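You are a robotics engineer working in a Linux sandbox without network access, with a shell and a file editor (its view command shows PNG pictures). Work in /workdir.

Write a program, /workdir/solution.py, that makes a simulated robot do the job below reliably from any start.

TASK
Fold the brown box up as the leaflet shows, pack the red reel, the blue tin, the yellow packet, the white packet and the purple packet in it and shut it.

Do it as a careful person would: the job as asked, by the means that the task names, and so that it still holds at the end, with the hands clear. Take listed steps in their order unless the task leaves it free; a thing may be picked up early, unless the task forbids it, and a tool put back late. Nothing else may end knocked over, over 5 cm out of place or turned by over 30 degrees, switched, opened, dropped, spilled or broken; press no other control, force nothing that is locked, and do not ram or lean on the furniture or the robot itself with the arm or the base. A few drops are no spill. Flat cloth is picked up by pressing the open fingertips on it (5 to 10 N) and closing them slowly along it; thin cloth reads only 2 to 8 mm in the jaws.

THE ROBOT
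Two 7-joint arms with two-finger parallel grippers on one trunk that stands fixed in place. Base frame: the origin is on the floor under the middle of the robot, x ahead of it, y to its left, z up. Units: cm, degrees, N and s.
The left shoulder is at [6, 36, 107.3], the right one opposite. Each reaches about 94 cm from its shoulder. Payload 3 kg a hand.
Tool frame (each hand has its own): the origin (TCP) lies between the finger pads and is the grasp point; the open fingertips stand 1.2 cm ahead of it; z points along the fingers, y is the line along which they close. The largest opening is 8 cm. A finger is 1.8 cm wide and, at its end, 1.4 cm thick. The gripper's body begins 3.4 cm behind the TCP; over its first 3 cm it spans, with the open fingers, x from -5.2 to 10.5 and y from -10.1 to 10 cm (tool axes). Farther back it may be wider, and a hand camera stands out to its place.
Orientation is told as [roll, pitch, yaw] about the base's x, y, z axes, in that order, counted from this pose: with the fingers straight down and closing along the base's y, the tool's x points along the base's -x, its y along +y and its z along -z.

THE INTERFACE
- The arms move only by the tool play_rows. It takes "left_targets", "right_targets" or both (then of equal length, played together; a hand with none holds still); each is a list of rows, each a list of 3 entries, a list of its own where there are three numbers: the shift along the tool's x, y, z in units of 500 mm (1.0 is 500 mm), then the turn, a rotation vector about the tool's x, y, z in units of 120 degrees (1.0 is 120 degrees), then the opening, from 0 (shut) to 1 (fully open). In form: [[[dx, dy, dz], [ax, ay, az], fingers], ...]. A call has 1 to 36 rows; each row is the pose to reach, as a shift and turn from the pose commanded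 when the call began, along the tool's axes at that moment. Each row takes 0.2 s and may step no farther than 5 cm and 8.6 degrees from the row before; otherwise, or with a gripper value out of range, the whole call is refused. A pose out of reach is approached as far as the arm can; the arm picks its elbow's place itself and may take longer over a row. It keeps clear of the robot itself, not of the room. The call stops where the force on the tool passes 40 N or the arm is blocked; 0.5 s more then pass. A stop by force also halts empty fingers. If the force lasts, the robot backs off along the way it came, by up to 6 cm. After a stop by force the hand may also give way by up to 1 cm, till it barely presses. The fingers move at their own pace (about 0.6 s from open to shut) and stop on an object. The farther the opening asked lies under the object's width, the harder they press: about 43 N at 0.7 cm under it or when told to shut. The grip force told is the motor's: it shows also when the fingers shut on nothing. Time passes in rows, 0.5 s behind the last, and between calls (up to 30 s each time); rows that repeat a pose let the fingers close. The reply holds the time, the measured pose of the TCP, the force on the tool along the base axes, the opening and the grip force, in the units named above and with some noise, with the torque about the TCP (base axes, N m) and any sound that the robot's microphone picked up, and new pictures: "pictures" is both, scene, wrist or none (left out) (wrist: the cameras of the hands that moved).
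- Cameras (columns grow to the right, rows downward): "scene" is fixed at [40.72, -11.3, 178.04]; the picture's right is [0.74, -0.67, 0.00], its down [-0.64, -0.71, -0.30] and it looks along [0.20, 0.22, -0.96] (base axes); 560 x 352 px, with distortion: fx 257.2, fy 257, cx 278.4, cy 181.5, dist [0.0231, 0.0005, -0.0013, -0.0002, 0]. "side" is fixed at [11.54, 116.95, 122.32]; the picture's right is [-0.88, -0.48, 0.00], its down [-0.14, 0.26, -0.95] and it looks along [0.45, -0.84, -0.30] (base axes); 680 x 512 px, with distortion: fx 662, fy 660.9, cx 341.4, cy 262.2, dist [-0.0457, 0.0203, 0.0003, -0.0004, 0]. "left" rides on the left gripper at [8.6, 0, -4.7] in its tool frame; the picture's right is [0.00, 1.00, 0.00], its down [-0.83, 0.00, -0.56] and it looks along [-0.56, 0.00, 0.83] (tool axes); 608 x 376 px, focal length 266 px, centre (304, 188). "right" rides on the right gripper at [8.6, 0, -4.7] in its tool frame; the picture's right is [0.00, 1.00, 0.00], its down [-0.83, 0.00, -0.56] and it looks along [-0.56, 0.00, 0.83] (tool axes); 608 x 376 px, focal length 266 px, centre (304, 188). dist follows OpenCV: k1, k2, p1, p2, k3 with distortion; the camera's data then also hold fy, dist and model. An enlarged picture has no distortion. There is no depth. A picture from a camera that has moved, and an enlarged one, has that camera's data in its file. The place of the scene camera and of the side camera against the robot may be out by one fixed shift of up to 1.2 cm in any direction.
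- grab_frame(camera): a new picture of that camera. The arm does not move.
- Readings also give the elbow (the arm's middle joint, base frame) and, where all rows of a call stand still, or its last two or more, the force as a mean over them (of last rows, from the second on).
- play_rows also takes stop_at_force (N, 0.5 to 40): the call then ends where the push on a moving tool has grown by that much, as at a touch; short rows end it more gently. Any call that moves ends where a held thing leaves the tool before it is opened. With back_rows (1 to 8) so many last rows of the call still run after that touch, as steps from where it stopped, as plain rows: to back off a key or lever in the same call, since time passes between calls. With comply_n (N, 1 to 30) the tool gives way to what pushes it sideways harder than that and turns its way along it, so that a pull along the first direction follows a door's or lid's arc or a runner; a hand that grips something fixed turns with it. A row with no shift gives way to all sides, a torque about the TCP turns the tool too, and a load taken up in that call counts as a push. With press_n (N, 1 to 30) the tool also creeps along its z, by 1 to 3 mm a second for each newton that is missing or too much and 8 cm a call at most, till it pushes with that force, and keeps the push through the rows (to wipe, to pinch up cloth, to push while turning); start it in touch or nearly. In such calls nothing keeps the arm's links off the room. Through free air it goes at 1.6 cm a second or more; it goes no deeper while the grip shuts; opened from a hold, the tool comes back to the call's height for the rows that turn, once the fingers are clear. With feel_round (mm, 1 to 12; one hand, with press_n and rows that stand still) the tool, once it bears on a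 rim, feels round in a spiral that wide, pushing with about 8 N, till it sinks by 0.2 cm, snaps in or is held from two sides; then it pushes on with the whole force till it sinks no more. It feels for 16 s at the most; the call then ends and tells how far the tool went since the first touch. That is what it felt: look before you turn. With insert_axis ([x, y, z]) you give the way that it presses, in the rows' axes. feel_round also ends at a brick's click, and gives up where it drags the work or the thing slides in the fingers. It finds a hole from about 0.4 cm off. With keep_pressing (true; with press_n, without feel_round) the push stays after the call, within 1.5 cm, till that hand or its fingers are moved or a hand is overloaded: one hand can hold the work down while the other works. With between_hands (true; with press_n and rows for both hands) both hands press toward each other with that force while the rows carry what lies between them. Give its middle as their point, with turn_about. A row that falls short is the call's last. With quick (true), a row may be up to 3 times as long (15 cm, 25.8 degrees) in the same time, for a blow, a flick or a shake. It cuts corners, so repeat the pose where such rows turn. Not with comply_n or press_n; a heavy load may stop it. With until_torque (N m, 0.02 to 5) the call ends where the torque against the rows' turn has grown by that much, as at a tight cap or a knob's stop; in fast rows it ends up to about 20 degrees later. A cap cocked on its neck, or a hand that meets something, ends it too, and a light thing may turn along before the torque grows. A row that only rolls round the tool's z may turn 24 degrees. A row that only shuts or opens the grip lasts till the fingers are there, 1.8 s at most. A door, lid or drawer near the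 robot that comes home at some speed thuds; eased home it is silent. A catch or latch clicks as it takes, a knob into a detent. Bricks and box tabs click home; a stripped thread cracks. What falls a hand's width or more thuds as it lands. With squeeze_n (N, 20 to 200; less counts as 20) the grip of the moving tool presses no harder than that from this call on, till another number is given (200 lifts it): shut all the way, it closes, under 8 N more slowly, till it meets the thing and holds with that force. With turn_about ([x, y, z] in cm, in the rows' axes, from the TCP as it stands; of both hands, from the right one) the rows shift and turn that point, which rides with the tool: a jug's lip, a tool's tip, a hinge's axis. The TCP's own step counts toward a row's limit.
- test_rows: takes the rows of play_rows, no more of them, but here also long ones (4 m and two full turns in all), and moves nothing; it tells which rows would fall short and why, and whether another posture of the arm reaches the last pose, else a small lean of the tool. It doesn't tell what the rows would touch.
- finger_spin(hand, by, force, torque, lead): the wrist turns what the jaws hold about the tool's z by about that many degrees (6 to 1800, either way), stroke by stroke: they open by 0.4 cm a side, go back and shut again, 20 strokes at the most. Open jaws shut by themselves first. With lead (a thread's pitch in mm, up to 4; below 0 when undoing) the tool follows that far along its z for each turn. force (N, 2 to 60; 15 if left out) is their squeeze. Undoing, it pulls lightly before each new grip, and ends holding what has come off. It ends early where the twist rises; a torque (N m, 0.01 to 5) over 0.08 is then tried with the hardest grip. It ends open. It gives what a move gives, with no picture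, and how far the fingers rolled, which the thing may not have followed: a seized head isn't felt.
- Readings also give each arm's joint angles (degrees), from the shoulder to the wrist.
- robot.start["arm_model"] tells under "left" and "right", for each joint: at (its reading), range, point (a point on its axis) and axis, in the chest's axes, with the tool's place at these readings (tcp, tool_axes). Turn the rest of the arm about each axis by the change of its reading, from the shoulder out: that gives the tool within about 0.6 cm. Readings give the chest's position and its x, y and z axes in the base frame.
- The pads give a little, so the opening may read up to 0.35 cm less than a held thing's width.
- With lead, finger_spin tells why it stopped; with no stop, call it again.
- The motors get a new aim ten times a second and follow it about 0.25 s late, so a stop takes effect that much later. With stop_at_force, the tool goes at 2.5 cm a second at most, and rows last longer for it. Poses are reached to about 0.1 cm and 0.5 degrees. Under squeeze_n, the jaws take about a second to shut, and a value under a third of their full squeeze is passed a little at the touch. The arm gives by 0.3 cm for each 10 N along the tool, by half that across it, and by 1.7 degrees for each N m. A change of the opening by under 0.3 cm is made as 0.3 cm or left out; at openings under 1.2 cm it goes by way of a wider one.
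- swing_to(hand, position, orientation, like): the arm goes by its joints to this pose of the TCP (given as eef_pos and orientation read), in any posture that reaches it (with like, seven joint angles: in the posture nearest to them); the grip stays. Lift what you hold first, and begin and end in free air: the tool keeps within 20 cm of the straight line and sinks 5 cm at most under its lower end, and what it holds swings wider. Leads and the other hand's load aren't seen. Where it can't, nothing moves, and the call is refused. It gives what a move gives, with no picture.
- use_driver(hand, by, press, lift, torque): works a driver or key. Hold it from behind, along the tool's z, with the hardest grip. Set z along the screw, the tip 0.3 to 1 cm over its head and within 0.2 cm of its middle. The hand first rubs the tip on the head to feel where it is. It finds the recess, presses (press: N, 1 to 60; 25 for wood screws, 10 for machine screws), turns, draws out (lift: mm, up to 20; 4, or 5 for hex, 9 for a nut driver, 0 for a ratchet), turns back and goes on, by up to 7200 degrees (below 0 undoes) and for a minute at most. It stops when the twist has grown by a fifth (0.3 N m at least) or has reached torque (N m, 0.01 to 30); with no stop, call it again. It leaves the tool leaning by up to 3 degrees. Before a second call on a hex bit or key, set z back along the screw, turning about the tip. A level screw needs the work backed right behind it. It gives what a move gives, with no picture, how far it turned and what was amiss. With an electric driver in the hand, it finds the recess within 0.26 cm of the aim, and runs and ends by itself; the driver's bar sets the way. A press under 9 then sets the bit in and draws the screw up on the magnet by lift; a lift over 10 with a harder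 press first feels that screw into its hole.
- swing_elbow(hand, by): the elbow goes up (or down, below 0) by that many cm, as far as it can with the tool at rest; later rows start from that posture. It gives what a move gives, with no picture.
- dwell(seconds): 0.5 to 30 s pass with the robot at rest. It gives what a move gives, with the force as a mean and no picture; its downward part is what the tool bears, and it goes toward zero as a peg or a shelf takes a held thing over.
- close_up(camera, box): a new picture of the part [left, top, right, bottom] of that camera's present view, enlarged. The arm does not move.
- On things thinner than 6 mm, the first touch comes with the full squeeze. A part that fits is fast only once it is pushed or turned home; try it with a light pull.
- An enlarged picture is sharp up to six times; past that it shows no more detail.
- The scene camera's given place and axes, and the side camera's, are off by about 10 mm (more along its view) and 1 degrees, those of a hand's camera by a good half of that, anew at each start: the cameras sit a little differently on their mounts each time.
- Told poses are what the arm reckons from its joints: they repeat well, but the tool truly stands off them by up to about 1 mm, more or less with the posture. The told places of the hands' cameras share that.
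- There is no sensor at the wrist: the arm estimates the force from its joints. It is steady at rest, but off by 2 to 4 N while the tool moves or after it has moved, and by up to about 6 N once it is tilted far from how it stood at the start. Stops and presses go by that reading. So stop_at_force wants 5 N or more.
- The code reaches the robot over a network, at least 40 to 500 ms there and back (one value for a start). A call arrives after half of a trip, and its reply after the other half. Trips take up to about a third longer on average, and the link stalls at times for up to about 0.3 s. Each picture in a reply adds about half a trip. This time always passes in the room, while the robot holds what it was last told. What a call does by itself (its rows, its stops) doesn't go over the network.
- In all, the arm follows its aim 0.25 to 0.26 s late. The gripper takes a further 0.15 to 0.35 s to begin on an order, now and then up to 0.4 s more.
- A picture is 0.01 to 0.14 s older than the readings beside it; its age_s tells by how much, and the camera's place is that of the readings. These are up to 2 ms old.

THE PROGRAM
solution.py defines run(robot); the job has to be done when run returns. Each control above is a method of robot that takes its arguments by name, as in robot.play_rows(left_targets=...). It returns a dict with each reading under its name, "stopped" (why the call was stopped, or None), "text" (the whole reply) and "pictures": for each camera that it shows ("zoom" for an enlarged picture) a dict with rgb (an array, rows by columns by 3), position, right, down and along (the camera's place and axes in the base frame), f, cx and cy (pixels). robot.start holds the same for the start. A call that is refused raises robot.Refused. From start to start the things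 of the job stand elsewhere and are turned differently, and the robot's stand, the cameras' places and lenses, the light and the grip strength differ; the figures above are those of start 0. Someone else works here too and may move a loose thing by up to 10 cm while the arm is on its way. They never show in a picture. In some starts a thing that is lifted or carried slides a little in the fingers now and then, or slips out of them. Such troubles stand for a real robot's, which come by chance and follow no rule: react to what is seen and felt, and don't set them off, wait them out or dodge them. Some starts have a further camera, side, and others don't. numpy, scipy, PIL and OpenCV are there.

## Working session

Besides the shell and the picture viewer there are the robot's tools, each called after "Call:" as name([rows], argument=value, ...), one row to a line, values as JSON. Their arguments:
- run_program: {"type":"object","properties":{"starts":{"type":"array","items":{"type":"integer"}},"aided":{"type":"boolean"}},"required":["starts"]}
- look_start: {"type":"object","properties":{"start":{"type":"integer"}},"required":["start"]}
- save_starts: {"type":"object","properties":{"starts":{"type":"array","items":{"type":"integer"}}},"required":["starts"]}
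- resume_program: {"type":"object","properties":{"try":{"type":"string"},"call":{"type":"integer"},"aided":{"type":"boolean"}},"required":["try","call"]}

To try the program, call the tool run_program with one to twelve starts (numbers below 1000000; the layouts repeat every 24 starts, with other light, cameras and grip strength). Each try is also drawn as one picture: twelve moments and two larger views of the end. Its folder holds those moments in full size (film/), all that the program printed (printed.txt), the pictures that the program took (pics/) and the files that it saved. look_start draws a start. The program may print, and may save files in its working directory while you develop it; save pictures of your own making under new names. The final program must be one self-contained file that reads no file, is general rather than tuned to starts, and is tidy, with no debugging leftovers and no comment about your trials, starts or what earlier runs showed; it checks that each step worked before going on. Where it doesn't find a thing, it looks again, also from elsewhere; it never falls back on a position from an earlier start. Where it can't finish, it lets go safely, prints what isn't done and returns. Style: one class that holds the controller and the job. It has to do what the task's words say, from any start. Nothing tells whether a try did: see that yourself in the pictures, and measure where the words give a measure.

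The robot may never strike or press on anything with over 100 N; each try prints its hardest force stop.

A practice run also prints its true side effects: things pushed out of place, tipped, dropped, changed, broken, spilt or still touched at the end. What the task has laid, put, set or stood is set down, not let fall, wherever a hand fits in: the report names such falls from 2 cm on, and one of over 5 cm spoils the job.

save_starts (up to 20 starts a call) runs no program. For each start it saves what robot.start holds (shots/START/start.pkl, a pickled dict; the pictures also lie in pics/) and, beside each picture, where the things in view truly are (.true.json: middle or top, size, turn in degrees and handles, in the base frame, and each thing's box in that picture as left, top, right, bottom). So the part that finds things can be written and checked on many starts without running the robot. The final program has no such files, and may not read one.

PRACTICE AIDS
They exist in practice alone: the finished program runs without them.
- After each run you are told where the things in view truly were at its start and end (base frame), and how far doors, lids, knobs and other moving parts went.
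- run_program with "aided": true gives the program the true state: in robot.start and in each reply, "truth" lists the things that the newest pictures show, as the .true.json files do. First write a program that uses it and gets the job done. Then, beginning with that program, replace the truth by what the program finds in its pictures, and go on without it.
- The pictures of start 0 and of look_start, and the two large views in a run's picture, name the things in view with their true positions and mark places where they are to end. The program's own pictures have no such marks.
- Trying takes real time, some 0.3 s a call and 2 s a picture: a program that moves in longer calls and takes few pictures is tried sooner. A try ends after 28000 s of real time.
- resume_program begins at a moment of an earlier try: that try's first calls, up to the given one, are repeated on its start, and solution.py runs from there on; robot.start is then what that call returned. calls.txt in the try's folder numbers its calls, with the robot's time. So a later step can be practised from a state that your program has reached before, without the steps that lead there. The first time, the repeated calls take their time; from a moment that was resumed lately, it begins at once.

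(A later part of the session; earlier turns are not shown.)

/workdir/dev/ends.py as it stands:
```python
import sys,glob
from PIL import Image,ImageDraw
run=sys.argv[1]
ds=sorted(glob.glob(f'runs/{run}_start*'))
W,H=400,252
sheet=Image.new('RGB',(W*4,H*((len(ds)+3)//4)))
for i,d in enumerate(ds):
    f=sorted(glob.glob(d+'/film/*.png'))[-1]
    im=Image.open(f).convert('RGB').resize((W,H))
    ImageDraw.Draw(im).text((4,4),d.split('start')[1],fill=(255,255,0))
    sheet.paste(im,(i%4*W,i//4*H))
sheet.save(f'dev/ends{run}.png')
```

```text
truly, at the start (base frame, cm): brown box middle [67.0, -5.5, 74.1], turned 163.0 degrees; red reel middle [54.5, 26.5, 74.9], turned 51.0 degrees; brown box inside top [67.0, -5.7, 74.3], turned 163.0 degrees; blue tin middle [64.4, 41.1, 74.9], turned -53.0 degrees; yellow packet middle [71.1, 26.5, 74.9], turned 125.0 degrees; white packet middle [88.0, -49.8, 74.8], turned 175.0 degrees; purple packet middle [85.3, -36.7, 74.9], turned -93.0 degrees; brown box inner wall middle [71.9, 11.0, 74.1], turned to -0.0 degrees (shut 90.0, open 0.0); brown box right front ear middle [57.9, 8.9, 74.1], turned to -0.0 degrees (shut 90.0, open 0.0); brown box wall top middle [71.1, 8.2, 74.1], turned to -0.0 degrees (shut 90.0, open 0.0); brown box front wall middle [70.2, 5.3, 74.1], turned to -0.0 degrees (shut 90.0, open 0.0); brown box right side middle [54.7, -1.9, 74.1], turned to 0.0 degrees (shut 90.0, open 0.0); brown box left front ear middle [82.5, 1.6, 74.1], turned to -0.0 degrees (shut 90.0, open 0.0); leaflet middle [97.6, 5.0, 87.3], turned -86.0 degrees
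truly, at the end (base frame, cm): brown box middle [57.5, 2.6, 74.1], turned 179.0 degrees; red reel middle [61.5, -2.1, 75.2], turned 9.0 degrees; brown box inside top [57.5, 2.4, 74.3], turned 179.0 degrees; blue tin middle [52.9, -1.9, 75.2], turned -97.0 degrees; yellow packet middle [52.0, 5.6, 75.2], turned 90.0 degrees; white packet middle [56.4, 4.4, 75.1], turned -90.0 degrees; purple packet middle [62.7, 5.4, 75.2], turned -90.0 degrees; brown box wall top middle [57.7, 10.9, 79.5], turned to 87.8 degrees (shut 90.0, open 0.0); brown box lid flap middle [57.6, 10.1, 77.4], turned to 88.0 degrees (shut 90.0, open 0.0); brown box front wall middle [57.7, 11.3, 76.8], turned to 89.5 degrees (shut 90.0, open 0.0); brown box inner wall middle [57.6, 10.5, 76.9], turned to 91.4 degrees (shut 90.0, open 0.0); brown box left front ear middle [64.8, 10.8, 76.8], turned to 89.6 degrees (shut 90.0, open 0.0); brown box right front ear middle [50.5, 11.1, 76.8], turned to 89.6 degrees (shut 90.0, open 0.0); brown box lid middle [57.5, 1.9, 79.5], turned to 91.7 degrees (shut 90.0, open 0.0); brown box left lid wing middle [66.9, 2.0, 77.5], turned to 96.3 degrees (shut 90.0, open 0.0); brown box left side middle [67.6, 2.4, 76.8], turned to 90.4 degrees (shut 90.0, open 0.0)
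truly, parts that move: brown box inner wall turns from 90 (shut) to 0 (open) degrees: -0 at the start, -0.1 to 109.5 on the way, 91.4 at the end; brown box right front ear turns from 90 (shut) to 0 (open) degrees: -0 at the start, -23.1 to 144.5 on the way, 89.6 at the end; brown box wall top turns from 90 (shut) to 0 (open) degrees: -0 at the start, -0.1 to 98.6 on the way, 87.8 at the end; brown box front wall turns from 90 (shut) to 0 (open) degrees: -0 at the start, -0 to 90.8 on the way, 89.5 at the end; brown box right side turns from 90 (shut) to 0 (open) degrees: 0 at the start, 0 to 144.6 on the way, 90.5 at the end; brown box left front ear turns from 90 (shut) to 0 (open) degrees: -0 at the start, -25.5 to 141.7 on the way, 89.6 at the end; brown box lid flap turns from 90 (shut) to 0 (open) degrees: 0 at the start, 0 to 133.8 on the way, 88 at the end; brown box lid turns from 90 (shut) to 0 (open) degrees: 0 at the start, -1.7 to 91.8 on the way, 91.7 at the end
The box is folded, packed and shut.

start 310: the program ran to its end; ended at 1253 s after 500 calls; force stops 0; side effects: none; picture: runs/092_start310/film.png
truly, at the start (base frame, cm): brown box middle [67.5, -12.2, 74.1], turned -168.0 degrees; red reel middle [77.7, 18.5, 74.9], turned 175.0 degrees; brown box inside top [67.6, -12.4, 74.3], turned -168.0 degrees; blue tin middle [62.8, 26.7, 74.9], turned 33.0 degrees; yellow packet middle [87.2, 18.4, 74.9], turned 137.0 degrees; white packet middle [60.9, -56.9, 74.8], turned -155.0 degrees; purple packet middle [90.9, -61.5, 74.9], turned 32.0 degrees; brown box right lid wing middle [60.7, -36.6, 74.1], turned to 0.0 degrees (shut 90.0, open 0.0); brown box right back ear middle [57.3, -25.9, 74.1], turned to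 0.0 degrees (shut 90.0, open 0.0); brown box lid middle [72.1, -33.9, 74.1], turned to 0.0 degrees (shut 90.0, open 0.0); brown box back wall middle [69.9, -23.3, 74.1], turned to -0.0 degrees (shut 90.0, open 0.0); brown box lid flap middle [74.2, -44.0, 74.1], turned to 0.0 degrees (shut 90.0, open 0.0); brown box right side middle [55.0, -14.9, 74.1], turned to 0.0 degrees (shut 90.0, open 0.0); brown box inner wall middle [64.0, 4.6, 74.1], turned to -0.0 degrees (shut 90.0, open 0.0); brown box wall top middle [64.6, 1.8, 74.1], turned to -0.0 degrees (shut 90.0, open 0.0); brown box right front ear middle [52.7, -3.9, 74.1], turned to -0.0 degrees (shut 90.0, open 0.0)
truly, at the end (base frame, cm): brown box middle [62.5, 2.8, 74.1], turned -179.0 degrees; red reel middle [66.9, -1.7, 75.2], turned 136.0 degrees; brown box inside top [62.6, 2.7, 74.3], turned -179.0 degrees; blue tin middle [58.2, -2.0, 75.2], turned -9.0 degrees; yellow packet middle [56.8, 5.6, 75.2], turned 91.0 degrees; white packet middle [61.2, 4.6, 75.1], turned -89.0 degrees; purple packet middle [67.7, 6.0, 75.2], turned 92.0 degrees; brown box wall top middle [62.3, 11.2, 79.5], turned to 88.8 degrees (shut 90.0, open 0.0); brown box lid flap middle [62.4, 10.4, 77.3], turned to 87.7 degrees (shut 90.0, open 0.0); brown box front wall middle [62.3, 11.5, 76.8], turned to 89.5 degrees (shut 90.0, open 0.0); brown box inner wall middle [62.3, 10.8, 76.9], turned to 90.4 degrees (shut 90.0, open 0.0); brown box left front ear middle [69.5, 11.4, 76.8], turned to 89.6 degrees (shut 90.0, open 0.0); brown box right front ear middle [55.2, 11.0, 76.8], turned to 89.6 degrees (shut 90.0, open 0.0); brown box lid middle [62.6, 2.1, 79.5], turned to 92.0 degrees (shut 90.0, open 0.0); brown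 box left lid wing middle [72.1, 2.7, 77.4], turned to 94.7 degrees (shut 90.0, open 0.0); brown box left side middle [72.7, 3.1, 76.8], turned to 90.4 degrees (shut 90.0, open 0.0)
truly, parts that move: brown box right lid wing turns from 90 (shut) to 0 (open) degrees: 0 at the start, 0 to 160.3 on the way, 94.4 at the end; brown box right back ear turns from 90 (shut) to 0 (open) degrees: 0 at the start, -24 to 160.9 on the way, 90.1 at the end; brown box lid turns from 90 (shut) to 0 (open) degrees: 0 at the start, -1.8 to 92 on the way, 92 at the end; brown box back wall turns from 90 (shut) to 0 (open) degrees: -0 at the start, -0 to 90.6 on the way, 87.9 at the end; brown box lid flap turns from 90 (shut) to 0 (open) degrees: 0 at the start, 0 to 134.1 on the way, 87.7 at the end; brown box right side turns from 90 (shut) to 0 (open) degrees: 0 at the start, 0 to 144.9 on the way, 90.9 at the end; brown box inner wall turns from 90 (shut) to 0 (open) degrees: -0 at the start, -0 to 106.2 on the way, 90.4 at the end; brown box wall top turns from 90 (shut) to 0 (open) degrees: -0 at the start, -0 to 98.4 on the way, 88.8 at the end
The box is folded, packed and shut.

start 311: the program ran to its end; ended at 1310 s after 502 calls; force stops 1, the hardest at 40 N; side effects: none; picture: runs/092_start311/film.png
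truly, at the start (base frame, cm): brown box middle [61.7, -8.8, 74.1], turned -172.0 degrees; red reel middle [67.3, 26.2, 74.9], turned 8.0 degrees; brown box inside top [61.7, -9.0, 74.3], turned -172.0 degrees; blue tin middle [57.7, 16.1, 74.9], turned 78.0 degrees; yellow packet middle [79.2, 10.1, 74.9], turned -65.0 degrees; white packet middle [54.3, -53.6, 74.8], turned -151.0 degrees; purple packet middle [82.5, -48.5, 74.9], turned 34.0 degrees; brown box right lid wing middle [53.1, -32.7, 74.1], turned to 0.0 degrees (shut 90.0, open 0.0); brown box right back ear middle [50.5, -21.7, 74.1], turned to 0.0 degrees (shut 90.0, open 0.0); brown box lid middle [64.7, -30.8, 74.1], turned to 0.0 degrees (shut 90.0, open 0.0); brown box lid flap middle [66.1, -41.0, 74.1], turned to 0.0 degrees (shut 90.0, open 0.0); brown box back wall middle [63.2, -20.1, 74.1], turned to -0.0 degrees (shut 90.0, open 0.0); brown box inner wall middle [59.3, 8.2, 74.1], turned to -0.0 degrees (shut 90.0, open 0.0); brown box wall top middle [59.7, 5.3, 74.1], turned to -0.0 degrees (shut 90.0, open 0.0); brown box right front ear middle [47.4, 0.6, 74.1], turned to -0.0 degrees (shut 90.0, open 0.0); brown box front wall middle [60.1, 2.4, 74.1], turned to -0.0 degrees (shut 90.0, open 0.0)
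truly, at the end (base frame, cm): brown box middle [57.6, 2.9, 74.1], turned -180.0 degrees; red reel middle [61.9, -1.5, 75.2], turned -31.0 degrees; brown box inside top [57.6, 2.7, 74.3], turned -180.0 degrees; blue tin middle [53.1, -1.8, 75.2], turned 37.0 degrees; yellow packet middle [51.8, 5.8, 75.2], turned -89.0 degrees; white packet middle [56.3, 4.6, 75.1], turned -88.0 degrees; purple packet middle [62.8, 5.8, 75.2], turned 91.0 degrees; brown box wall top middle [57.6, 11.3, 79.5], turned to 88.3 degrees (shut 90.0, open 0.0); brown box lid flap middle [57.6, 10.4, 77.4], turned to 87.8 degrees (shut 90.0, open 0.0); brown box front wall middle [57.6, 11.6, 76.8], turned to 89.5 degrees (shut 90.0, open 0.0); brown box inner wall middle [57.6, 10.9, 76.9], turned to 91.0 degrees (shut 90.0, open 0.0); brown box left front ear middle [64.8, 11.3, 76.8], turned to 89.6 degrees (shut 90.0, open 0.0); brown box right front ear middle [50.4, 11.2, 76.8], turned to 89.6 degrees (shut 90.0, open 0.0); brown box lid middle [57.6, 2.2, 79.5], turned to 91.8 degrees (shut 90.0, open 0.0); brown box left lid wing middle [67.1, 2.6, 77.5], turned to 96.1 degrees (shut 90.0, open 0.0); brown box left side middle [67.8, 3.0, 76.8], turned to 90.4 degrees (shut 90.0, open 0.0)
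truly, parts that move: brown box right lid wing turns from 90 (shut) to 0 (open) degrees: 0 at the start, 0 to 159.4 on the way, 94 at the end; brown box right back ear turns from 90 (shut) to 0 (open) degrees: 0 at the start, -23.4 to 162.2 on the way, 90.7 at the end; brown box lid turns from 90 (shut) to 0 (open) degrees: 0 at the start, -1.9 to 91.8 on the way, 91.8 at the end; brown box lid flap turns from 90 (shut) to 0 (open) degrees: 0 at the start, -0.1 to 133.8 on the way, 87.8 at the end; brown box back wall turns from 90 (shut) to 0 (open) degrees: -0 at the start, -0.1 to 90.6 on the way, 87.9 at the end; brown box inner wall turns from 90 (shut) to 0 (open) degrees: -0 at the start, -0 to 109.2 on the way, 91 at the end; brown box wall top turns from 90 (shut) to 0 (open) degrees: -0 at the start, -0 to 98.4 on the way, 88.3 at the end; brown box right front ear turns from 90 (shut) to 0 (open) degrees: -0 at the start, -23.5 to 144.9 on the way, 89.6 at the end
The box is folded, packed and shut.
```

```bash
cd /workdir && cp solution.py dev/good092.py && rm -rf dev/src092 && cp -r dev/src dev/src092 && python3 dev/ends.py 092
```

```text
(no output)
```

View /workdir/dev/ends092.png

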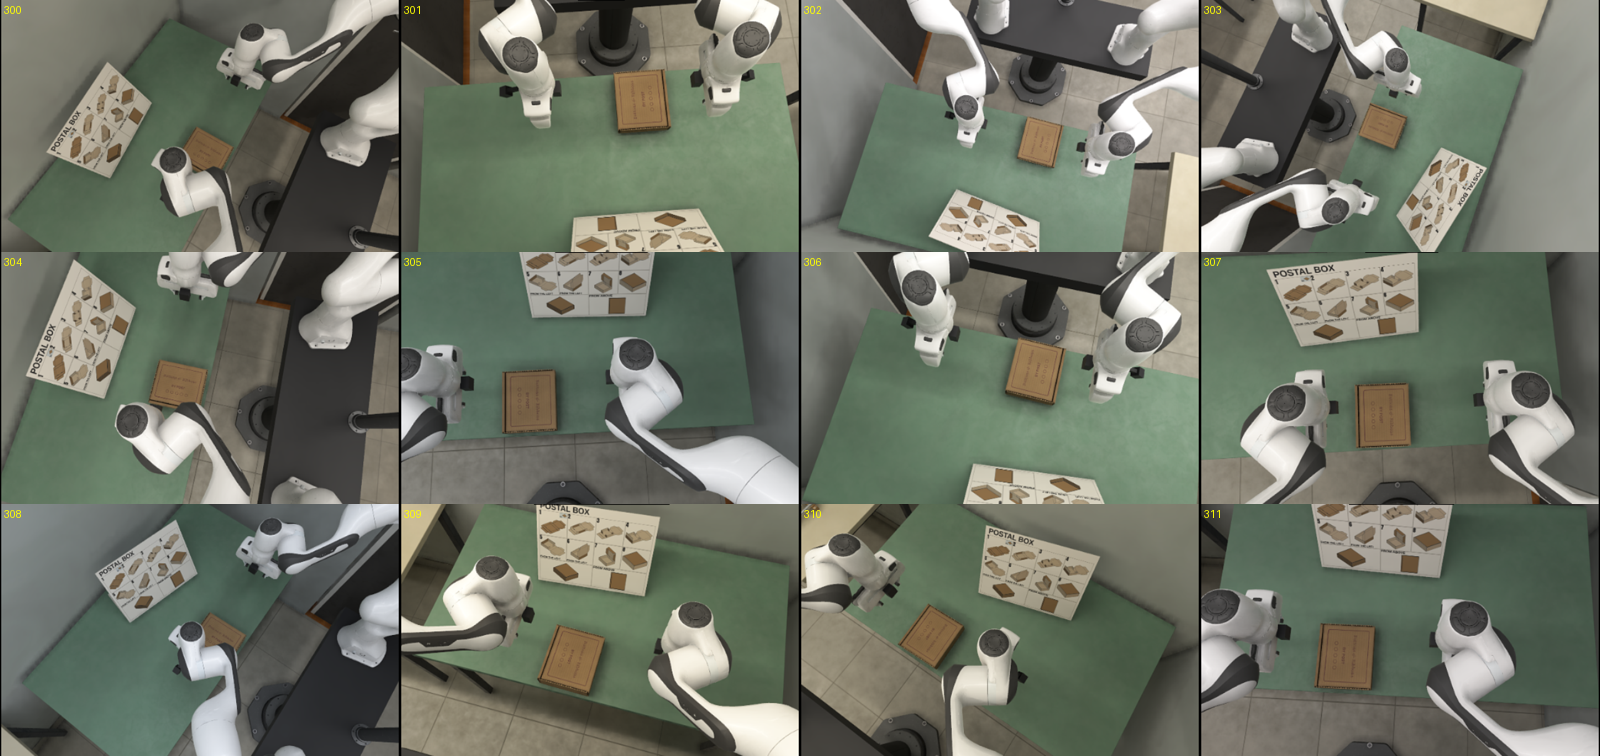

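Call:
run_program(starts=[312,313,314,315,316,317,318,319,320,321,322,323])

```text
start 312: the program ran to its end; ended at 1329 s after 497 calls; force stops 1, the hardest at 40 N; side effects: none; picture: runs/093_start312/film.png
truly, at the start (base frame, cm): brown box middle [69.6, 10.1, 74.1], turned 175.0 degrees; red reel middle [62.9, 38.1, 74.9], turned 107.0 degrees; brown box inside top [69.6, 10.0, 74.3], turned 175.0 degrees; blue tin middle [69.4, 46.6, 74.9], turned -63.0 degrees; yellow packet middle [90.2, 44.8, 74.9], turned -4.0 degrees; white packet middle [72.2, -33.8, 74.8], turned 98.0 degrees; purple packet middle [60.4, -32.3, 74.9], turned 20.0 degrees; brown box right front ear middle [57.8, 22.4, 74.1], turned to -0.0 degrees (shut 90.0, open 0.0); brown box right side middle [56.8, 11.2, 74.1], turned to 0.0 degrees (shut 90.0, open 0.0); brown box right back ear middle [55.9, 0.0, 74.1], turned to 0.0 degrees (shut 90.0, open 0.0); brown box right lid wing middle [56.0, -11.2, 74.1], turned to 0.0 degrees (shut 90.0, open 0.0); brown box wall top middle [70.8, 24.4, 74.1], turned to -0.0 degrees (shut 90.0, open 0.0); brown box front wall middle [70.6, 21.4, 74.1], turned to -0.0 degrees (shut 90.0, open 0.0); brown box inner wall middle [71.1, 27.3, 74.1], turned to -0.0 degrees (shut 90.0, open 0.0); brown box lid middle [67.7, -11.9, 74.1], turned to 0.0 degrees (shut 90.0, open 0.0); brown box back wall middle [68.6, -1.1, 74.1], turned to -0.0 degrees (shut 90.0, open 0.0)
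truly, at the end (base frame, cm): brown box middle [57.4, 2.6, 74.1], turned 180.0 degrees; red reel middle [61.6, -1.9, 75.2], turned 81.0 degrees; brown box inside top [57.4, 2.5, 74.3], turned 180.0 degrees; blue tin middle [52.7, -1.9, 75.2], turned -106.0 degrees; yellow packet middle [51.7, 5.6, 75.2], turned -89.0 degrees; white packet middle [56.3, 4.6, 75.1], turned -89.0 degrees; purple packet middle [62.7, 5.6, 75.2], turned 90.0 degrees; brown box wall top middle [57.4, 11.0, 79.5], turned to 88.0 degrees (shut 90.0, open 0.0); brown box lid flap middle [57.4, 10.2, 77.4], turned to 87.7 degrees (shut 90.0, open 0.0); brown box front wall middle [57.4, 11.3, 76.8], turned to 89.5 degrees (shut 90.0, open 0.0); brown box inner wall middle [57.4, 10.6, 76.9], turned to 91.2 degrees (shut 90.0, open 0.0); brown box left front ear middle [64.6, 10.9, 76.8], turned to 89.6 degrees (shut 90.0, open 0.0); brown box right front ear middle [50.2, 11.0, 76.8], turned to 89.6 degrees (shut 90.0, open 0.0); brown box lid middle [57.4, 1.9, 79.5], turned to 92.0 degrees (shut 90.0, open 0.0); brown box left lid wing middle [66.8, 2.2, 77.5], turned to 96.8 degrees (shut 90.0, open 0.0); brown box left side middle [67.5, 2.6, 76.8], turned to 90.1 degrees (shut 90.0, open 0.0)
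truly, parts that move: brown box right front ear turns from 90 (shut) to 0 (open) degrees: -0 at the start, -25.4 to 143.8 on the way, 89.6 at the end; brown box right side turns from 90 (shut) to 0 (open) degrees: 0 at the start, 0 to 145.4 on the way, 90.7 at the end; brown box right back ear turns from 90 (shut) to 0 (open) degrees: 0 at the start, -25.4 to 161.1 on the way, 89.5 at the end; brown box right lid wing turns from 90 (shut) to 0 (open) degrees: 0 at the start, 0 to 160.9 on the way, 94.9 at the end; brown box wall top turns from 90 (shut) to 0 (open) degrees: -0 at the start, -0 to 97.7 on the way, 88 at the end; brown box front wall turns from 90 (shut) to 0 (open) degrees: -0 at the start, -0.7 to 90.5 on the way, 89.5 at the end; brown box inner wall turns from 90 (shut) to 0 (open) degrees: -0 at the start, -0 to 109 on the way, 91.2 at the end; brown box lid turns from 90 (shut) to 0 (open) degrees: 0 at the start, -1.9 to 92 on the way, 92 at the end
The box is folded, packed and shut.

start 313: the program ran to its end; ended at 1319 s after 474 calls; force stops 0; side effects: none; picture: runs/093_start313/film.png
truly, at the start (base frame, cm): brown box middle [69.3, -9.7, 74.1], turned -171.0 degrees; red reel middle [74.8, 30.7, 74.9], turned -60.0 degrees; brown box inside top [69.3, -9.8, 74.3], turned -171.0 degrees; blue tin middle [56.8, 18.5, 74.9], turned 160.0 degrees; yellow packet middle [74.1, 18.7, 74.9], turned 111.0 degrees; white packet middle [60.7, -52.4, 74.8], turned 4.0 degrees; purple packet middle [78.6, -60.8, 74.9], turned 29.0 degrees; brown box inner wall middle [66.7, 7.4, 74.1], turned to -0.0 degrees (shut 90.0, open 0.0); brown box right back ear middle [58.4, -22.8, 74.1], turned to 0.0 degrees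 (shut 90.0, open 0.0); brown box wall top middle [67.1, 4.5, 74.1], turned to -0.0 degrees (shut 90.0, open 0.0); brown box right lid wing middle [61.2, -33.7, 74.1], turned to 0.0 degrees (shut 90.0, open 0.0); brown box front wall middle [67.6, 1.5, 74.1], turned to -0.0 degrees (shut 90.0, open 0.0); brown box right side middle [56.7, -11.6, 74.1], turned to 0.0 degrees (shut 90.0, open 0.0); brown box left front ear middle [80.2, 3.4, 74.1], turned to -0.0 degrees (shut 90.0, open 0.0); brown box right front ear middle [54.9, -0.5, 74.1], turned to -0.0 degrees (shut 90.0, open 0.0); brown box back wall middle [71.1, -20.9, 74.1], turned to -0.0 degrees (shut 90.0, open 0.0)
truly, at the end (base frame, cm): brown box middle [62.3, 2.9, 74.1], turned -178.0 degrees; red reel middle [66.8, -1.5, 75.2], turned -173.0 degrees; brown box inside top [62.3, 2.8, 74.3], turned -178.0 degrees; blue tin middle [58.1, -1.8, 75.2], turned 117.0 degrees; yellow packet middle [56.8, 5.8, 75.2], turned 92.0 degrees; white packet middle [61.3, 4.7, 75.1], turned 92.0 degrees; purple packet middle [67.7, 6.0, 75.2], turned 92.0 degrees; brown box wall top middle [62.1, 11.3, 79.5], turned to 88.5 degrees (shut 90.0, open 0.0); brown box lid flap middle [62.1, 10.5, 77.4], turned to 87.9 degrees (shut 90.0, open 0.0); brown box front wall middle [62.1, 11.6, 76.8], turned to 89.5 degrees (shut 90.0, open 0.0); brown box inner wall middle [62.1, 10.9, 76.9], turned to 90.7 degrees (shut 90.0, open 0.0); brown box left front ear middle [69.3, 11.5, 76.8], turned to 89.6 degrees (shut 90.0, open 0.0); brown box right front ear middle [54.9, 11.1, 76.8], turned to 89.6 degrees (shut 90.0, open 0.0); brown box lid middle [62.3, 2.2, 79.5], turned to 91.7 degrees (shut 90.0, open 0.0);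 brown box left lid wing middle [71.8, 2.8, 77.5], turned to 95.9 degrees (shut 90.0, open 0.0); brown box left side middle [72.4, 3.2, 76.8], turned to 90.1 degrees (shut 90.0, open 0.0)
truly, parts that move: brown box inner wall turns from 90 (shut) to 0 (open) degrees: -0 at the start, -0 to 106.8 on the way, 90.7 at the end; brown box right back ear turns from 90 (shut) to 0 (open) degrees: 0 at the start, -24.5 to 161.8 on the way, 90.3 at the end; brown box wall top turns from 90 (shut) to 0 (open) degrees: -0 at the start, -0 to 98.2 on the way, 88.5 at the end; brown box right lid wing turns from 90 (shut) to 0 (open) degrees: 0 at the start, 0 to 161.2 on the way, 95.2 at the end; brown box front wall turns from 90 (shut) to 0 (open) degrees: -0 at the start, -0 to 90.7 on the way, 89.5 at the end; brown box right side turns from 90 (shut) to 0 (open) degrees: 0 at the start, 0 to 145.1 on the way, 90.9 at the end; brown box left front ear turns from 90 (shut) to 0 (open) degrees: -0 at the start, -23.4 to 143.4 on the way, 89.6 at the end; brown box right front ear turns from 90 (shut) to 0 (open) degrees: -0 at the start, -24.5 to 144.4 on the way, 89.6 at the end
The box is folded, packed and shut.

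start 314: the program ran to its end; ended at 1470 s after 502 calls; force stops 0; side effects: none; picture: runs/093_start314/film.png
truly, at the start (base frame, cm): brown box middle [65.5, -5.1, 74.1], turned 163.0 degrees; red reel middle [54.5, 26.0, 74.9], turned -163.0 degrees; brown box inside top [65.5, -5.3, 74.3], turned 163.0 degrees; blue tin middle [71.3, 38.0, 74.9], turned 32.0 degrees; yellow packet middle [85.9, 16.3, 74.9], turned 38.0 degrees; white packet middle [70.6, -45.6, 74.8], turned -75.0 degrees; purple packet middle [56.9, -49.0, 74.9], turned 76.0 degrees; brown box lid flap middle [55.9, -36.2, 74.1], turned to 0.0 degrees (shut 90.0, open 0.0); brown box lid middle [59.0, -26.3, 74.1], turned to 0.0 degrees (shut 90.0, open 0.0); brown box right lid wing middle [47.7, -23.1, 74.1], turned to 0.0 degrees (shut 90.0, open 0.0); brown box left lid wing middle [70.1, -30.1, 74.1], turned to 0.0 degrees (shut 90.0, open 0.0); brown box back wall middle [62.2, -15.9, 74.1], turned to -0.0 degrees (shut 90.0, open 0.0); brown box right back ear middle [50.0, -12.1, 74.1], turned to 0.0 degrees (shut 90.0, open 0.0); brown box right front ear middle [56.6, 9.4, 74.1], turned to -0.0 degrees (shut 90.0, open 0.0); brown box inner wall middle [70.6, 11.4, 74.1], turned to -0.0 degrees (shut 90.0, open 0.0); brown box wall top middle [69.8, 8.6, 74.1], turned to -0.0 degrees (shut 90.0, open 0.0)
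truly, at the end (base frame, cm): brown box middle [57.9, 2.6, 74.1], turned 180.0 degrees; red reel middle [62.5, -2.0, 75.2], turned 157.0 degrees; brown box inside top [57.9, 2.4, 74.3], turned 180.0 degrees; blue tin middle [53.5, -2.4, 75.2], turned -11.0 degrees; yellow packet middle [52.3, 5.2, 75.2], turned -89.0 degrees; white packet middle [56.8, 4.2, 75.1], turned 91.0 degrees; purple packet middle [63.3, 5.6, 75.2], turned 92.0 degrees; brown box wall top middle [57.9, 10.9, 79.5], turned to 87.4 degrees (shut 90.0, open 0.0); brown box front wall middle [57.9, 11.2, 76.8], turned to 89.5 degrees (shut 90.0, open 0.0); brown box lid flap middle [57.9, 10.1, 77.2], turned to 87.4 degrees (shut 90.0, open 0.0); brown box inner wall middle [57.9, 10.5, 76.9], turned to 91.8 degrees (shut 90.0, open 0.0); brown box left front ear middle [65.1, 10.9, 76.8], turned to 89.6 degrees (shut 90.0, open 0.0); brown box right front ear middle [50.7, 10.9, 76.7], turned to 89.6 degrees (shut 90.0, open 0.0); brown box lid middle [57.9, 1.9, 79.4], turned to 92.4 degrees (shut 90.0, open 0.0); brown box left lid wing middle [67.4, 2.2, 77.4], turned to 95.4 degrees (shut 90.0, open 0.0); brown box left side middle [68.0, 2.6, 76.8], turned to 90.2 degrees (shut 90.0, open 0.0)
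truly, parts that move: brown box lid flap turns from 90 (shut) to 0 (open) degrees: 0 at the start, 0 to 135.2 on the way, 87.4 at the end; brown box lid turns from 90 (shut) to 0 (open) degrees: 0 at the start, -1.7 to 92.4 on the way, 92.4 at the end; brown box right lid wing turns from 90 (shut) to 0 (open) degrees: 0 at the start, 0 to 163.3 on the way, 96.7 at the end; brown box left lid wing turns from 90 (shut) to 0 (open) degrees: 0 at the start, 0 to 161.6 on the way, 95.4 at the end; brown box back wall turns from 90 (shut) to 0 (open) degrees: -0 at the start, -0 to 90.7 on the way, 88 at the end; brown box right back ear turns from 90 (shut) to 0 (open) degrees: 0 at the start, -25 to 161.7 on the way, 90.5 at the end; brown box right front ear turns from 90 (shut) to 0 (open) degrees: -0 at the start, -25.1 to 144 on the way, 89.6 at the end; brown box inner wall turns from 90 (shut) to 0 (open) degrees: -0 at the start, -0 to 106.1 on the way, 91.8 at the end
The box is folded, packed and shut.

start 315: the program ran to its end; ended at 1256 s after 485 calls; force stops 0; side effects: none; picture: runs/093_start315/film.png
truly, at the start (base frame, cm): brown box middle [62.9, 11.7, 74.1], turned 154.0 degrees; red reel middle [63.2, 49.9, 74.9], turned -84.0 degrees; brown box inside top [62.9, 11.5, 74.3], turned 154.0 degrees; blue tin middle [52.9, 36.6, 74.9], turned -113.0 degrees; yellow packet middle [83.8, 41.9, 74.9], turned -116.0 degrees; white packet middle [67.5, -44.6, 74.8], turned 16.0 degrees; purple packet middle [67.7, -23.5, 74.9], turned -171.0 degrees; brown box lid middle [53.4, -8.3, 74.1], turned to -0.0 degrees (shut 90.0, open 0.0); brown box left lid wing middle [63.8, -13.7, 74.1], turned to 0.0 degrees (shut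 90.0, open 0.0); brown box lid flap middle [48.9, -17.6, 74.1], turned to 0.0 degrees (shut 90.0, open 0.0); brown box back wall middle [58.0, 1.5, 74.1], turned to -0.0 degrees (shut 90.0, open 0.0); brown box right lid wing middle [42.6, -3.5, 74.1], turned to 0.0 degrees (shut 90.0, open 0.0); brown box left back ear middle [69.6, -4.0, 74.1], turned to 0.0 degrees (shut 90.0, open 0.0); brown box right back ear middle [46.5, 7.1, 74.1], turned to 0.0 degrees (shut 90.0, open 0.0); brown box left side middle [74.5, 6.1, 74.1], turned to 0.0 degrees (shut 90.0, open 0.0)
truly, at the end (base frame, cm): brown box middle [57.4, 2.7, 74.1], turned -179.0 degrees; red reel middle [61.8, -2.0, 75.2], turned -124.0 degrees; brown box inside top [57.4, 2.5, 74.3], turned -179.0 degrees; blue tin middle [53.0, -2.2, 75.2], turned -156.0 degrees; yellow packet middle [51.9, 5.4, 75.2], turned -89.0 degrees; white packet middle [56.3, 4.4, 75.1], turned 91.0 degrees; purple packet middle [62.7, 5.8, 75.2], turned -88.0 degrees; brown box wall top middle [57.3, 11.0, 79.5], turned to 88.1 degrees (shut 90.0, open 0.0); brown box front wall middle [57.3, 11.4, 76.8], turned to 89.5 degrees (shut 90.0, open 0.0); brown box lid flap middle [57.3, 10.2, 77.3], turned to 87.5 degrees (shut 90.0, open 0.0); brown box inner wall middle [57.3, 10.6, 76.9], turned to 91.1 degrees (shut 90.0, open 0.0); brown box left front ear middle [64.5, 11.1, 76.8], turned to 89.6 degrees (shut 90.0, open 0.0); brown box right front ear middle [50.2, 10.9, 76.7], turned to 89.6 degrees (shut 90.0, open 0.0); brown box lid middle [57.4, 2.0, 79.5], turned to 92.2 degrees (shut 90.0, open 0.0); brown box left lid wing middle [66.9, 2.4, 77.4], turned to 96.8 degrees (shut 90.0, open 0.0); brown box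 left side middle [67.6, 2.8, 76.8], turned to 90.1 degrees (shut 90.0, open 0.0)
truly, parts that move: brown box lid turns from 90 (shut) to 0 (open) degrees: -0 at the start, -1.9 to 92.2 on the way, 92.2 at the end; brown box left lid wing turns from 90 (shut) to 0 (open) degrees: 0 at the start, 0 to 164.6 on the way, 96.8 at the end; brown box lid flap turns from 90 (shut) to 0 (open) degrees: 0 at the start, 0 to 134.5 on the way, 87.5 at the end; brown box back wall turns from 90 (shut) to 0 (open) degrees: -0 at the start, -0 to 90.6 on the way, 87.8 at the end; brown box right lid wing turns from 90 (shut) to 0 (open) degrees: 0 at the start, 0 to 161 on the way, 94.8 at the end; brown box left back ear turns from 90 (shut) to 0 (open) degrees: 0 at the start, -26.7 to 161.5 on the way, 94.4 at the end; brown box right back ear turns from 90 (shut) to 0 (open) degrees: 0 at the start, -24.3 to 160.6 on the way, 89.7 at the end; brown box left side turns from 90 (shut) to 0 (open) degrees: 0 at the start, 0 to 145.9 on the way, 90.1 at the end
The box is folded, packed and shut.

start 316: the program ran to its end; ended at 1516 s after 535 calls; force stops 1, the hardest at 40 N; side effects: none; picture: runs/093_start316/film.png
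truly, at the start (base frame, cm): brown box middle [64.2, 3.2, 74.1], turned 161.0 degrees; red reel middle [55.6, 26.5, 74.9], turned 90.0 degrees; brown box inside top [64.2, 3.1, 74.3], turned 161.0 degrees; blue tin middle [66.7, 38.0, 74.9], turned -33.0 degrees; yellow packet middle [91.8, 35.5, 74.9], turned -98.0 degrees; white packet middle [78.7, -37.1, 74.8], turned -37.0 degrees; purple packet middle [69.5, -40.8, 74.9], turned 125.0 degrees; brown box left lid wing middle [68.0, -21.9, 74.1], turned to 0.0 degrees (shut 90.0, open 0.0); brown box lid middle [57.0, -17.7, 74.1], turned to 0.0 degrees (shut 90.0, open 0.0); brown box left back ear middle [72.6, -11.6, 74.1], turned to 0.0 degrees (shut 90.0, open 0.0); brown box right front ear middle [55.8, 18.1, 74.1], turned to -0.0 degrees (shut 90.0, open 0.0); brown box back wall middle [60.5, -7.5, 74.1], turned to -0.0 degrees (shut 90.0, open 0.0); brown box lid flap middle [53.6, -27.5, 74.1], turned to 0.0 degrees (shut 90.0, open 0.0); brown box inner wall middle [69.9, 19.5, 74.1], turned to -0.0 degrees (shut 90.0, open 0.0); brown box wall top middle [68.9, 16.7, 74.1], turned to -0.0 degrees (shut 90.0, open 0.0); brown box front wall middle [68.0, 13.9, 74.1], turned to -0.0 degrees (shut 90.0, open 0.0)
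truly, at the end (base frame, cm): brown box middle [57.6, 2.8, 74.1], turned 179.0 degrees; red reel middle [61.9, -1.7, 75.2], turned 49.0 degrees; brown box inside top [57.6, 2.6, 74.3], turned 179.0 degrees; blue tin middle [53.3, -2.1, 75.2], turned -77.0 degrees; yellow packet middle [52.1, 5.8, 75.2], turned -90.0 degrees; white packet middle [56.6, 4.6, 75.1], turned 90.0 degrees; purple packet middle [63.0, 5.7, 75.2], turned -90.0 degrees; brown box wall top middle [57.7, 11.1, 79.5], turned to 87.5 degrees (shut 90.0, open 0.0); brown box lid flap middle [57.7, 10.3, 77.3], turned to 87.8 degrees (shut 90.0, open 0.0); brown box front wall middle [57.7, 11.5, 76.8], turned to 89.5 degrees (shut 90.0, open 0.0); brown box inner wall middle [57.7, 10.7, 76.9], turned to 91.7 degrees (shut 90.0, open 0.0); brown box left front ear middle [64.9, 11.0, 76.8], turned to 89.6 degrees (shut 90.0, open 0.0); brown box right front ear middle [50.5, 11.2, 76.8], turned to 89.6 degrees (shut 90.0, open 0.0); brown box lid middle [57.6, 2.1, 79.5], turned to 91.9 degrees (shut 90.0, open 0.0); brown box left lid wing middle [67.1, 2.3, 77.5], turned to 96.1 degrees (shut 90.0, open 0.0); brown box left side middle [67.8, 2.7, 76.8], turned to 90.0 degrees (shut 90.0, open 0.0)
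truly, parts that move: brown box left lid wing turns from 90 (shut) to 0 (open) degrees: 0 at the start, 0 to 162.4 on the way, 96.1 at the end; brown box lid turns from 90 (shut) to 0 (open) degrees: 0 at the start, -2.2 to 91.9 on the way, 91.9 at the end; brown box left back ear turns from 90 (shut) to 0 (open) degrees: 0 at the start, -25.5 to 161.3 on the way, 93 at the end; brown box right front ear turns from 90 (shut) to 0 (open) degrees: -0 at the start, -25.3 to 142.4 on the way, 89.6 at the end; brown box back wall turns from 90 (shut) to 0 (open) degrees: -0 at the start, -0 to 90.7 on the way, 87.9 at the end; brown box lid flap turns from 90 (shut) to 0 (open) degrees: 0 at the start, 0 to 135.6 on the way, 87.8 at the end; brown box inner wall turns from 90 (shut) to 0 (open) degrees: -0 at the start, -0 to 109.5 on the way, 91.7 at the end; brown box wall top turns from 90 (shut) to 0 (open) degrees: -0 at the start, -0 to 97.7 on the way, 87.5 at the end
The box is folded, packed and shut.

start 317: the program ran to its end; ended at 1201 s after 472 calls; force stops 0; side effects: none; picture: runs/093_start317/film.png
truly, at the start (base frame, cm): brown box middle [62.3, -7.5, 74.1], turned -164.0 degrees; red reel middle [76.2, 18.7, 74.9], turned -156.0 degrees; brown box inside top [62.4, -7.7, 74.3], turned -164.0 degrees; blue tin middle [85.2, 23.3, 74.9], turned -127.0 degrees; yellow packet middle [54.5, 33.5, 74.9], turned 17.0 degrees; white packet middle [73.6, -56.6, 74.8], turned -136.0 degrees; purple packet middle [61.2, -57.3, 74.9], turned -104.0 degrees; brown box right lid wing middle [57.1, -32.3, 74.1], turned to 0.0 degrees (shut 90.0, open 0.0); brown box inner wall middle [57.6, 9.1, 74.1], turned to -0.0 degrees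 (shut 90.0, open 0.0); brown box left front ear middle [71.6, 6.8, 74.1], turned to -0.0 degrees (shut 90.0, open 0.0); brown box wall top middle [58.4, 6.3, 74.1], turned to -0.0 degrees (shut 90.0, open 0.0); brown box right back ear middle [53.0, -21.8, 74.1], turned to 0.0 degrees (shut 90.0, open 0.0); brown box front wall middle [59.2, 3.4, 74.1], turned to -0.0 degrees (shut 90.0, open 0.0); brown box lid middle [68.3, -28.8, 74.1], turned to 0.0 degrees (shut 90.0, open 0.0); brown box lid flap middle [71.1, -38.8, 74.1], turned to 0.0 degrees (shut 90.0, open 0.0); brown box back wall middle [65.4, -18.4, 74.1], turned to -0.0 degrees (shut 90.0, open 0.0)
truly, at the end (base frame, cm): brown box middle [57.4, 2.5, 74.1], turned 180.0 degrees; red reel middle [61.6, -2.3, 75.2], turned 179.0 degrees; brown box inside top [57.4, 2.3, 74.3], turned 180.0 degrees; blue tin middle [52.9, -2.5, 75.2], turned -173.0 degrees; yellow packet middle [51.8, 5.2, 75.2], turned -90.0 degrees; white packet middle [56.2, 4.2, 75.1], turned -90.0 degrees; purple packet middle [62.8, 5.3, 75.2], turned -90.0 degrees; brown box wall top middle [57.5, 10.8, 79.5], turned to 87.6 degrees (shut 90.0, open 0.0); brown box lid flap middle [57.5, 10.0, 77.4], turned to 87.9 degrees (shut 90.0, open 0.0); brown box front wall middle [57.5, 11.2, 76.8], turned to 89.5 degrees (shut 90.0, open 0.0); brown box inner wall middle [57.5, 10.4, 76.9], turned to 91.6 degrees (shut 90.0, open 0.0); brown box left front ear middle [64.7, 10.8, 76.8], turned to 89.6 degrees (shut 90.0, open 0.0); brown box right front ear middle [50.4, 10.9, 76.7], turned to 89.6 degrees (shut 90.0, open 0.0); brown box lid middle [57.4, 1.8, 79.5], turned to 91.7 degrees (shut 90.0, open 0.0); brown box left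 lid wing middle [66.9, 2.1, 77.5], turned to 96.1 degrees (shut 90.0, open 0.0); brown box left side middle [67.6, 2.4, 76.8], turned to 90.0 degrees (shut 90.0, open 0.0)
truly, parts that move: brown box right lid wing turns from 90 (shut) to 0 (open) degrees: 0 at the start, 0 to 160.2 on the way, 94.2 at the end; brown box inner wall turns from 90 (shut) to 0 (open) degrees: -0 at the start, -0 to 109.2 on the way, 91.6 at the end; brown box left front ear turns from 90 (shut) to 0 (open) degrees: -0 at the start, -25.3 to 142.6 on the way, 89.6 at the end; brown box wall top turns from 90 (shut) to 0 (open) degrees: -0 at the start, -0 to 98.5 on the way, 87.6 at the end; brown box right back ear turns from 90 (shut) to 0 (open) degrees: 0 at the start, -23.8 to 162.5 on the way, 89.6 at the end; brown box front wall turns from 90 (shut) to 0 (open) degrees: -0 at the start, -0 to 90.7 on the way, 89.5 at the end; brown box lid turns from 90 (shut) to 0 (open) degrees: 0 at the start, -1.7 to 91.8 on the way, 91.7 at the end; brown box lid flap turns from 90 (shut) to 0 (open) degrees: 0 at the start, 0 to 133.7 on the way, 87.9 at the end
The box is folded, packed and shut.

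start 318: the program ran to its end; ended at 1175 s after 472 calls; force stops 0; side effects: none; picture: runs/093_start318/film.png
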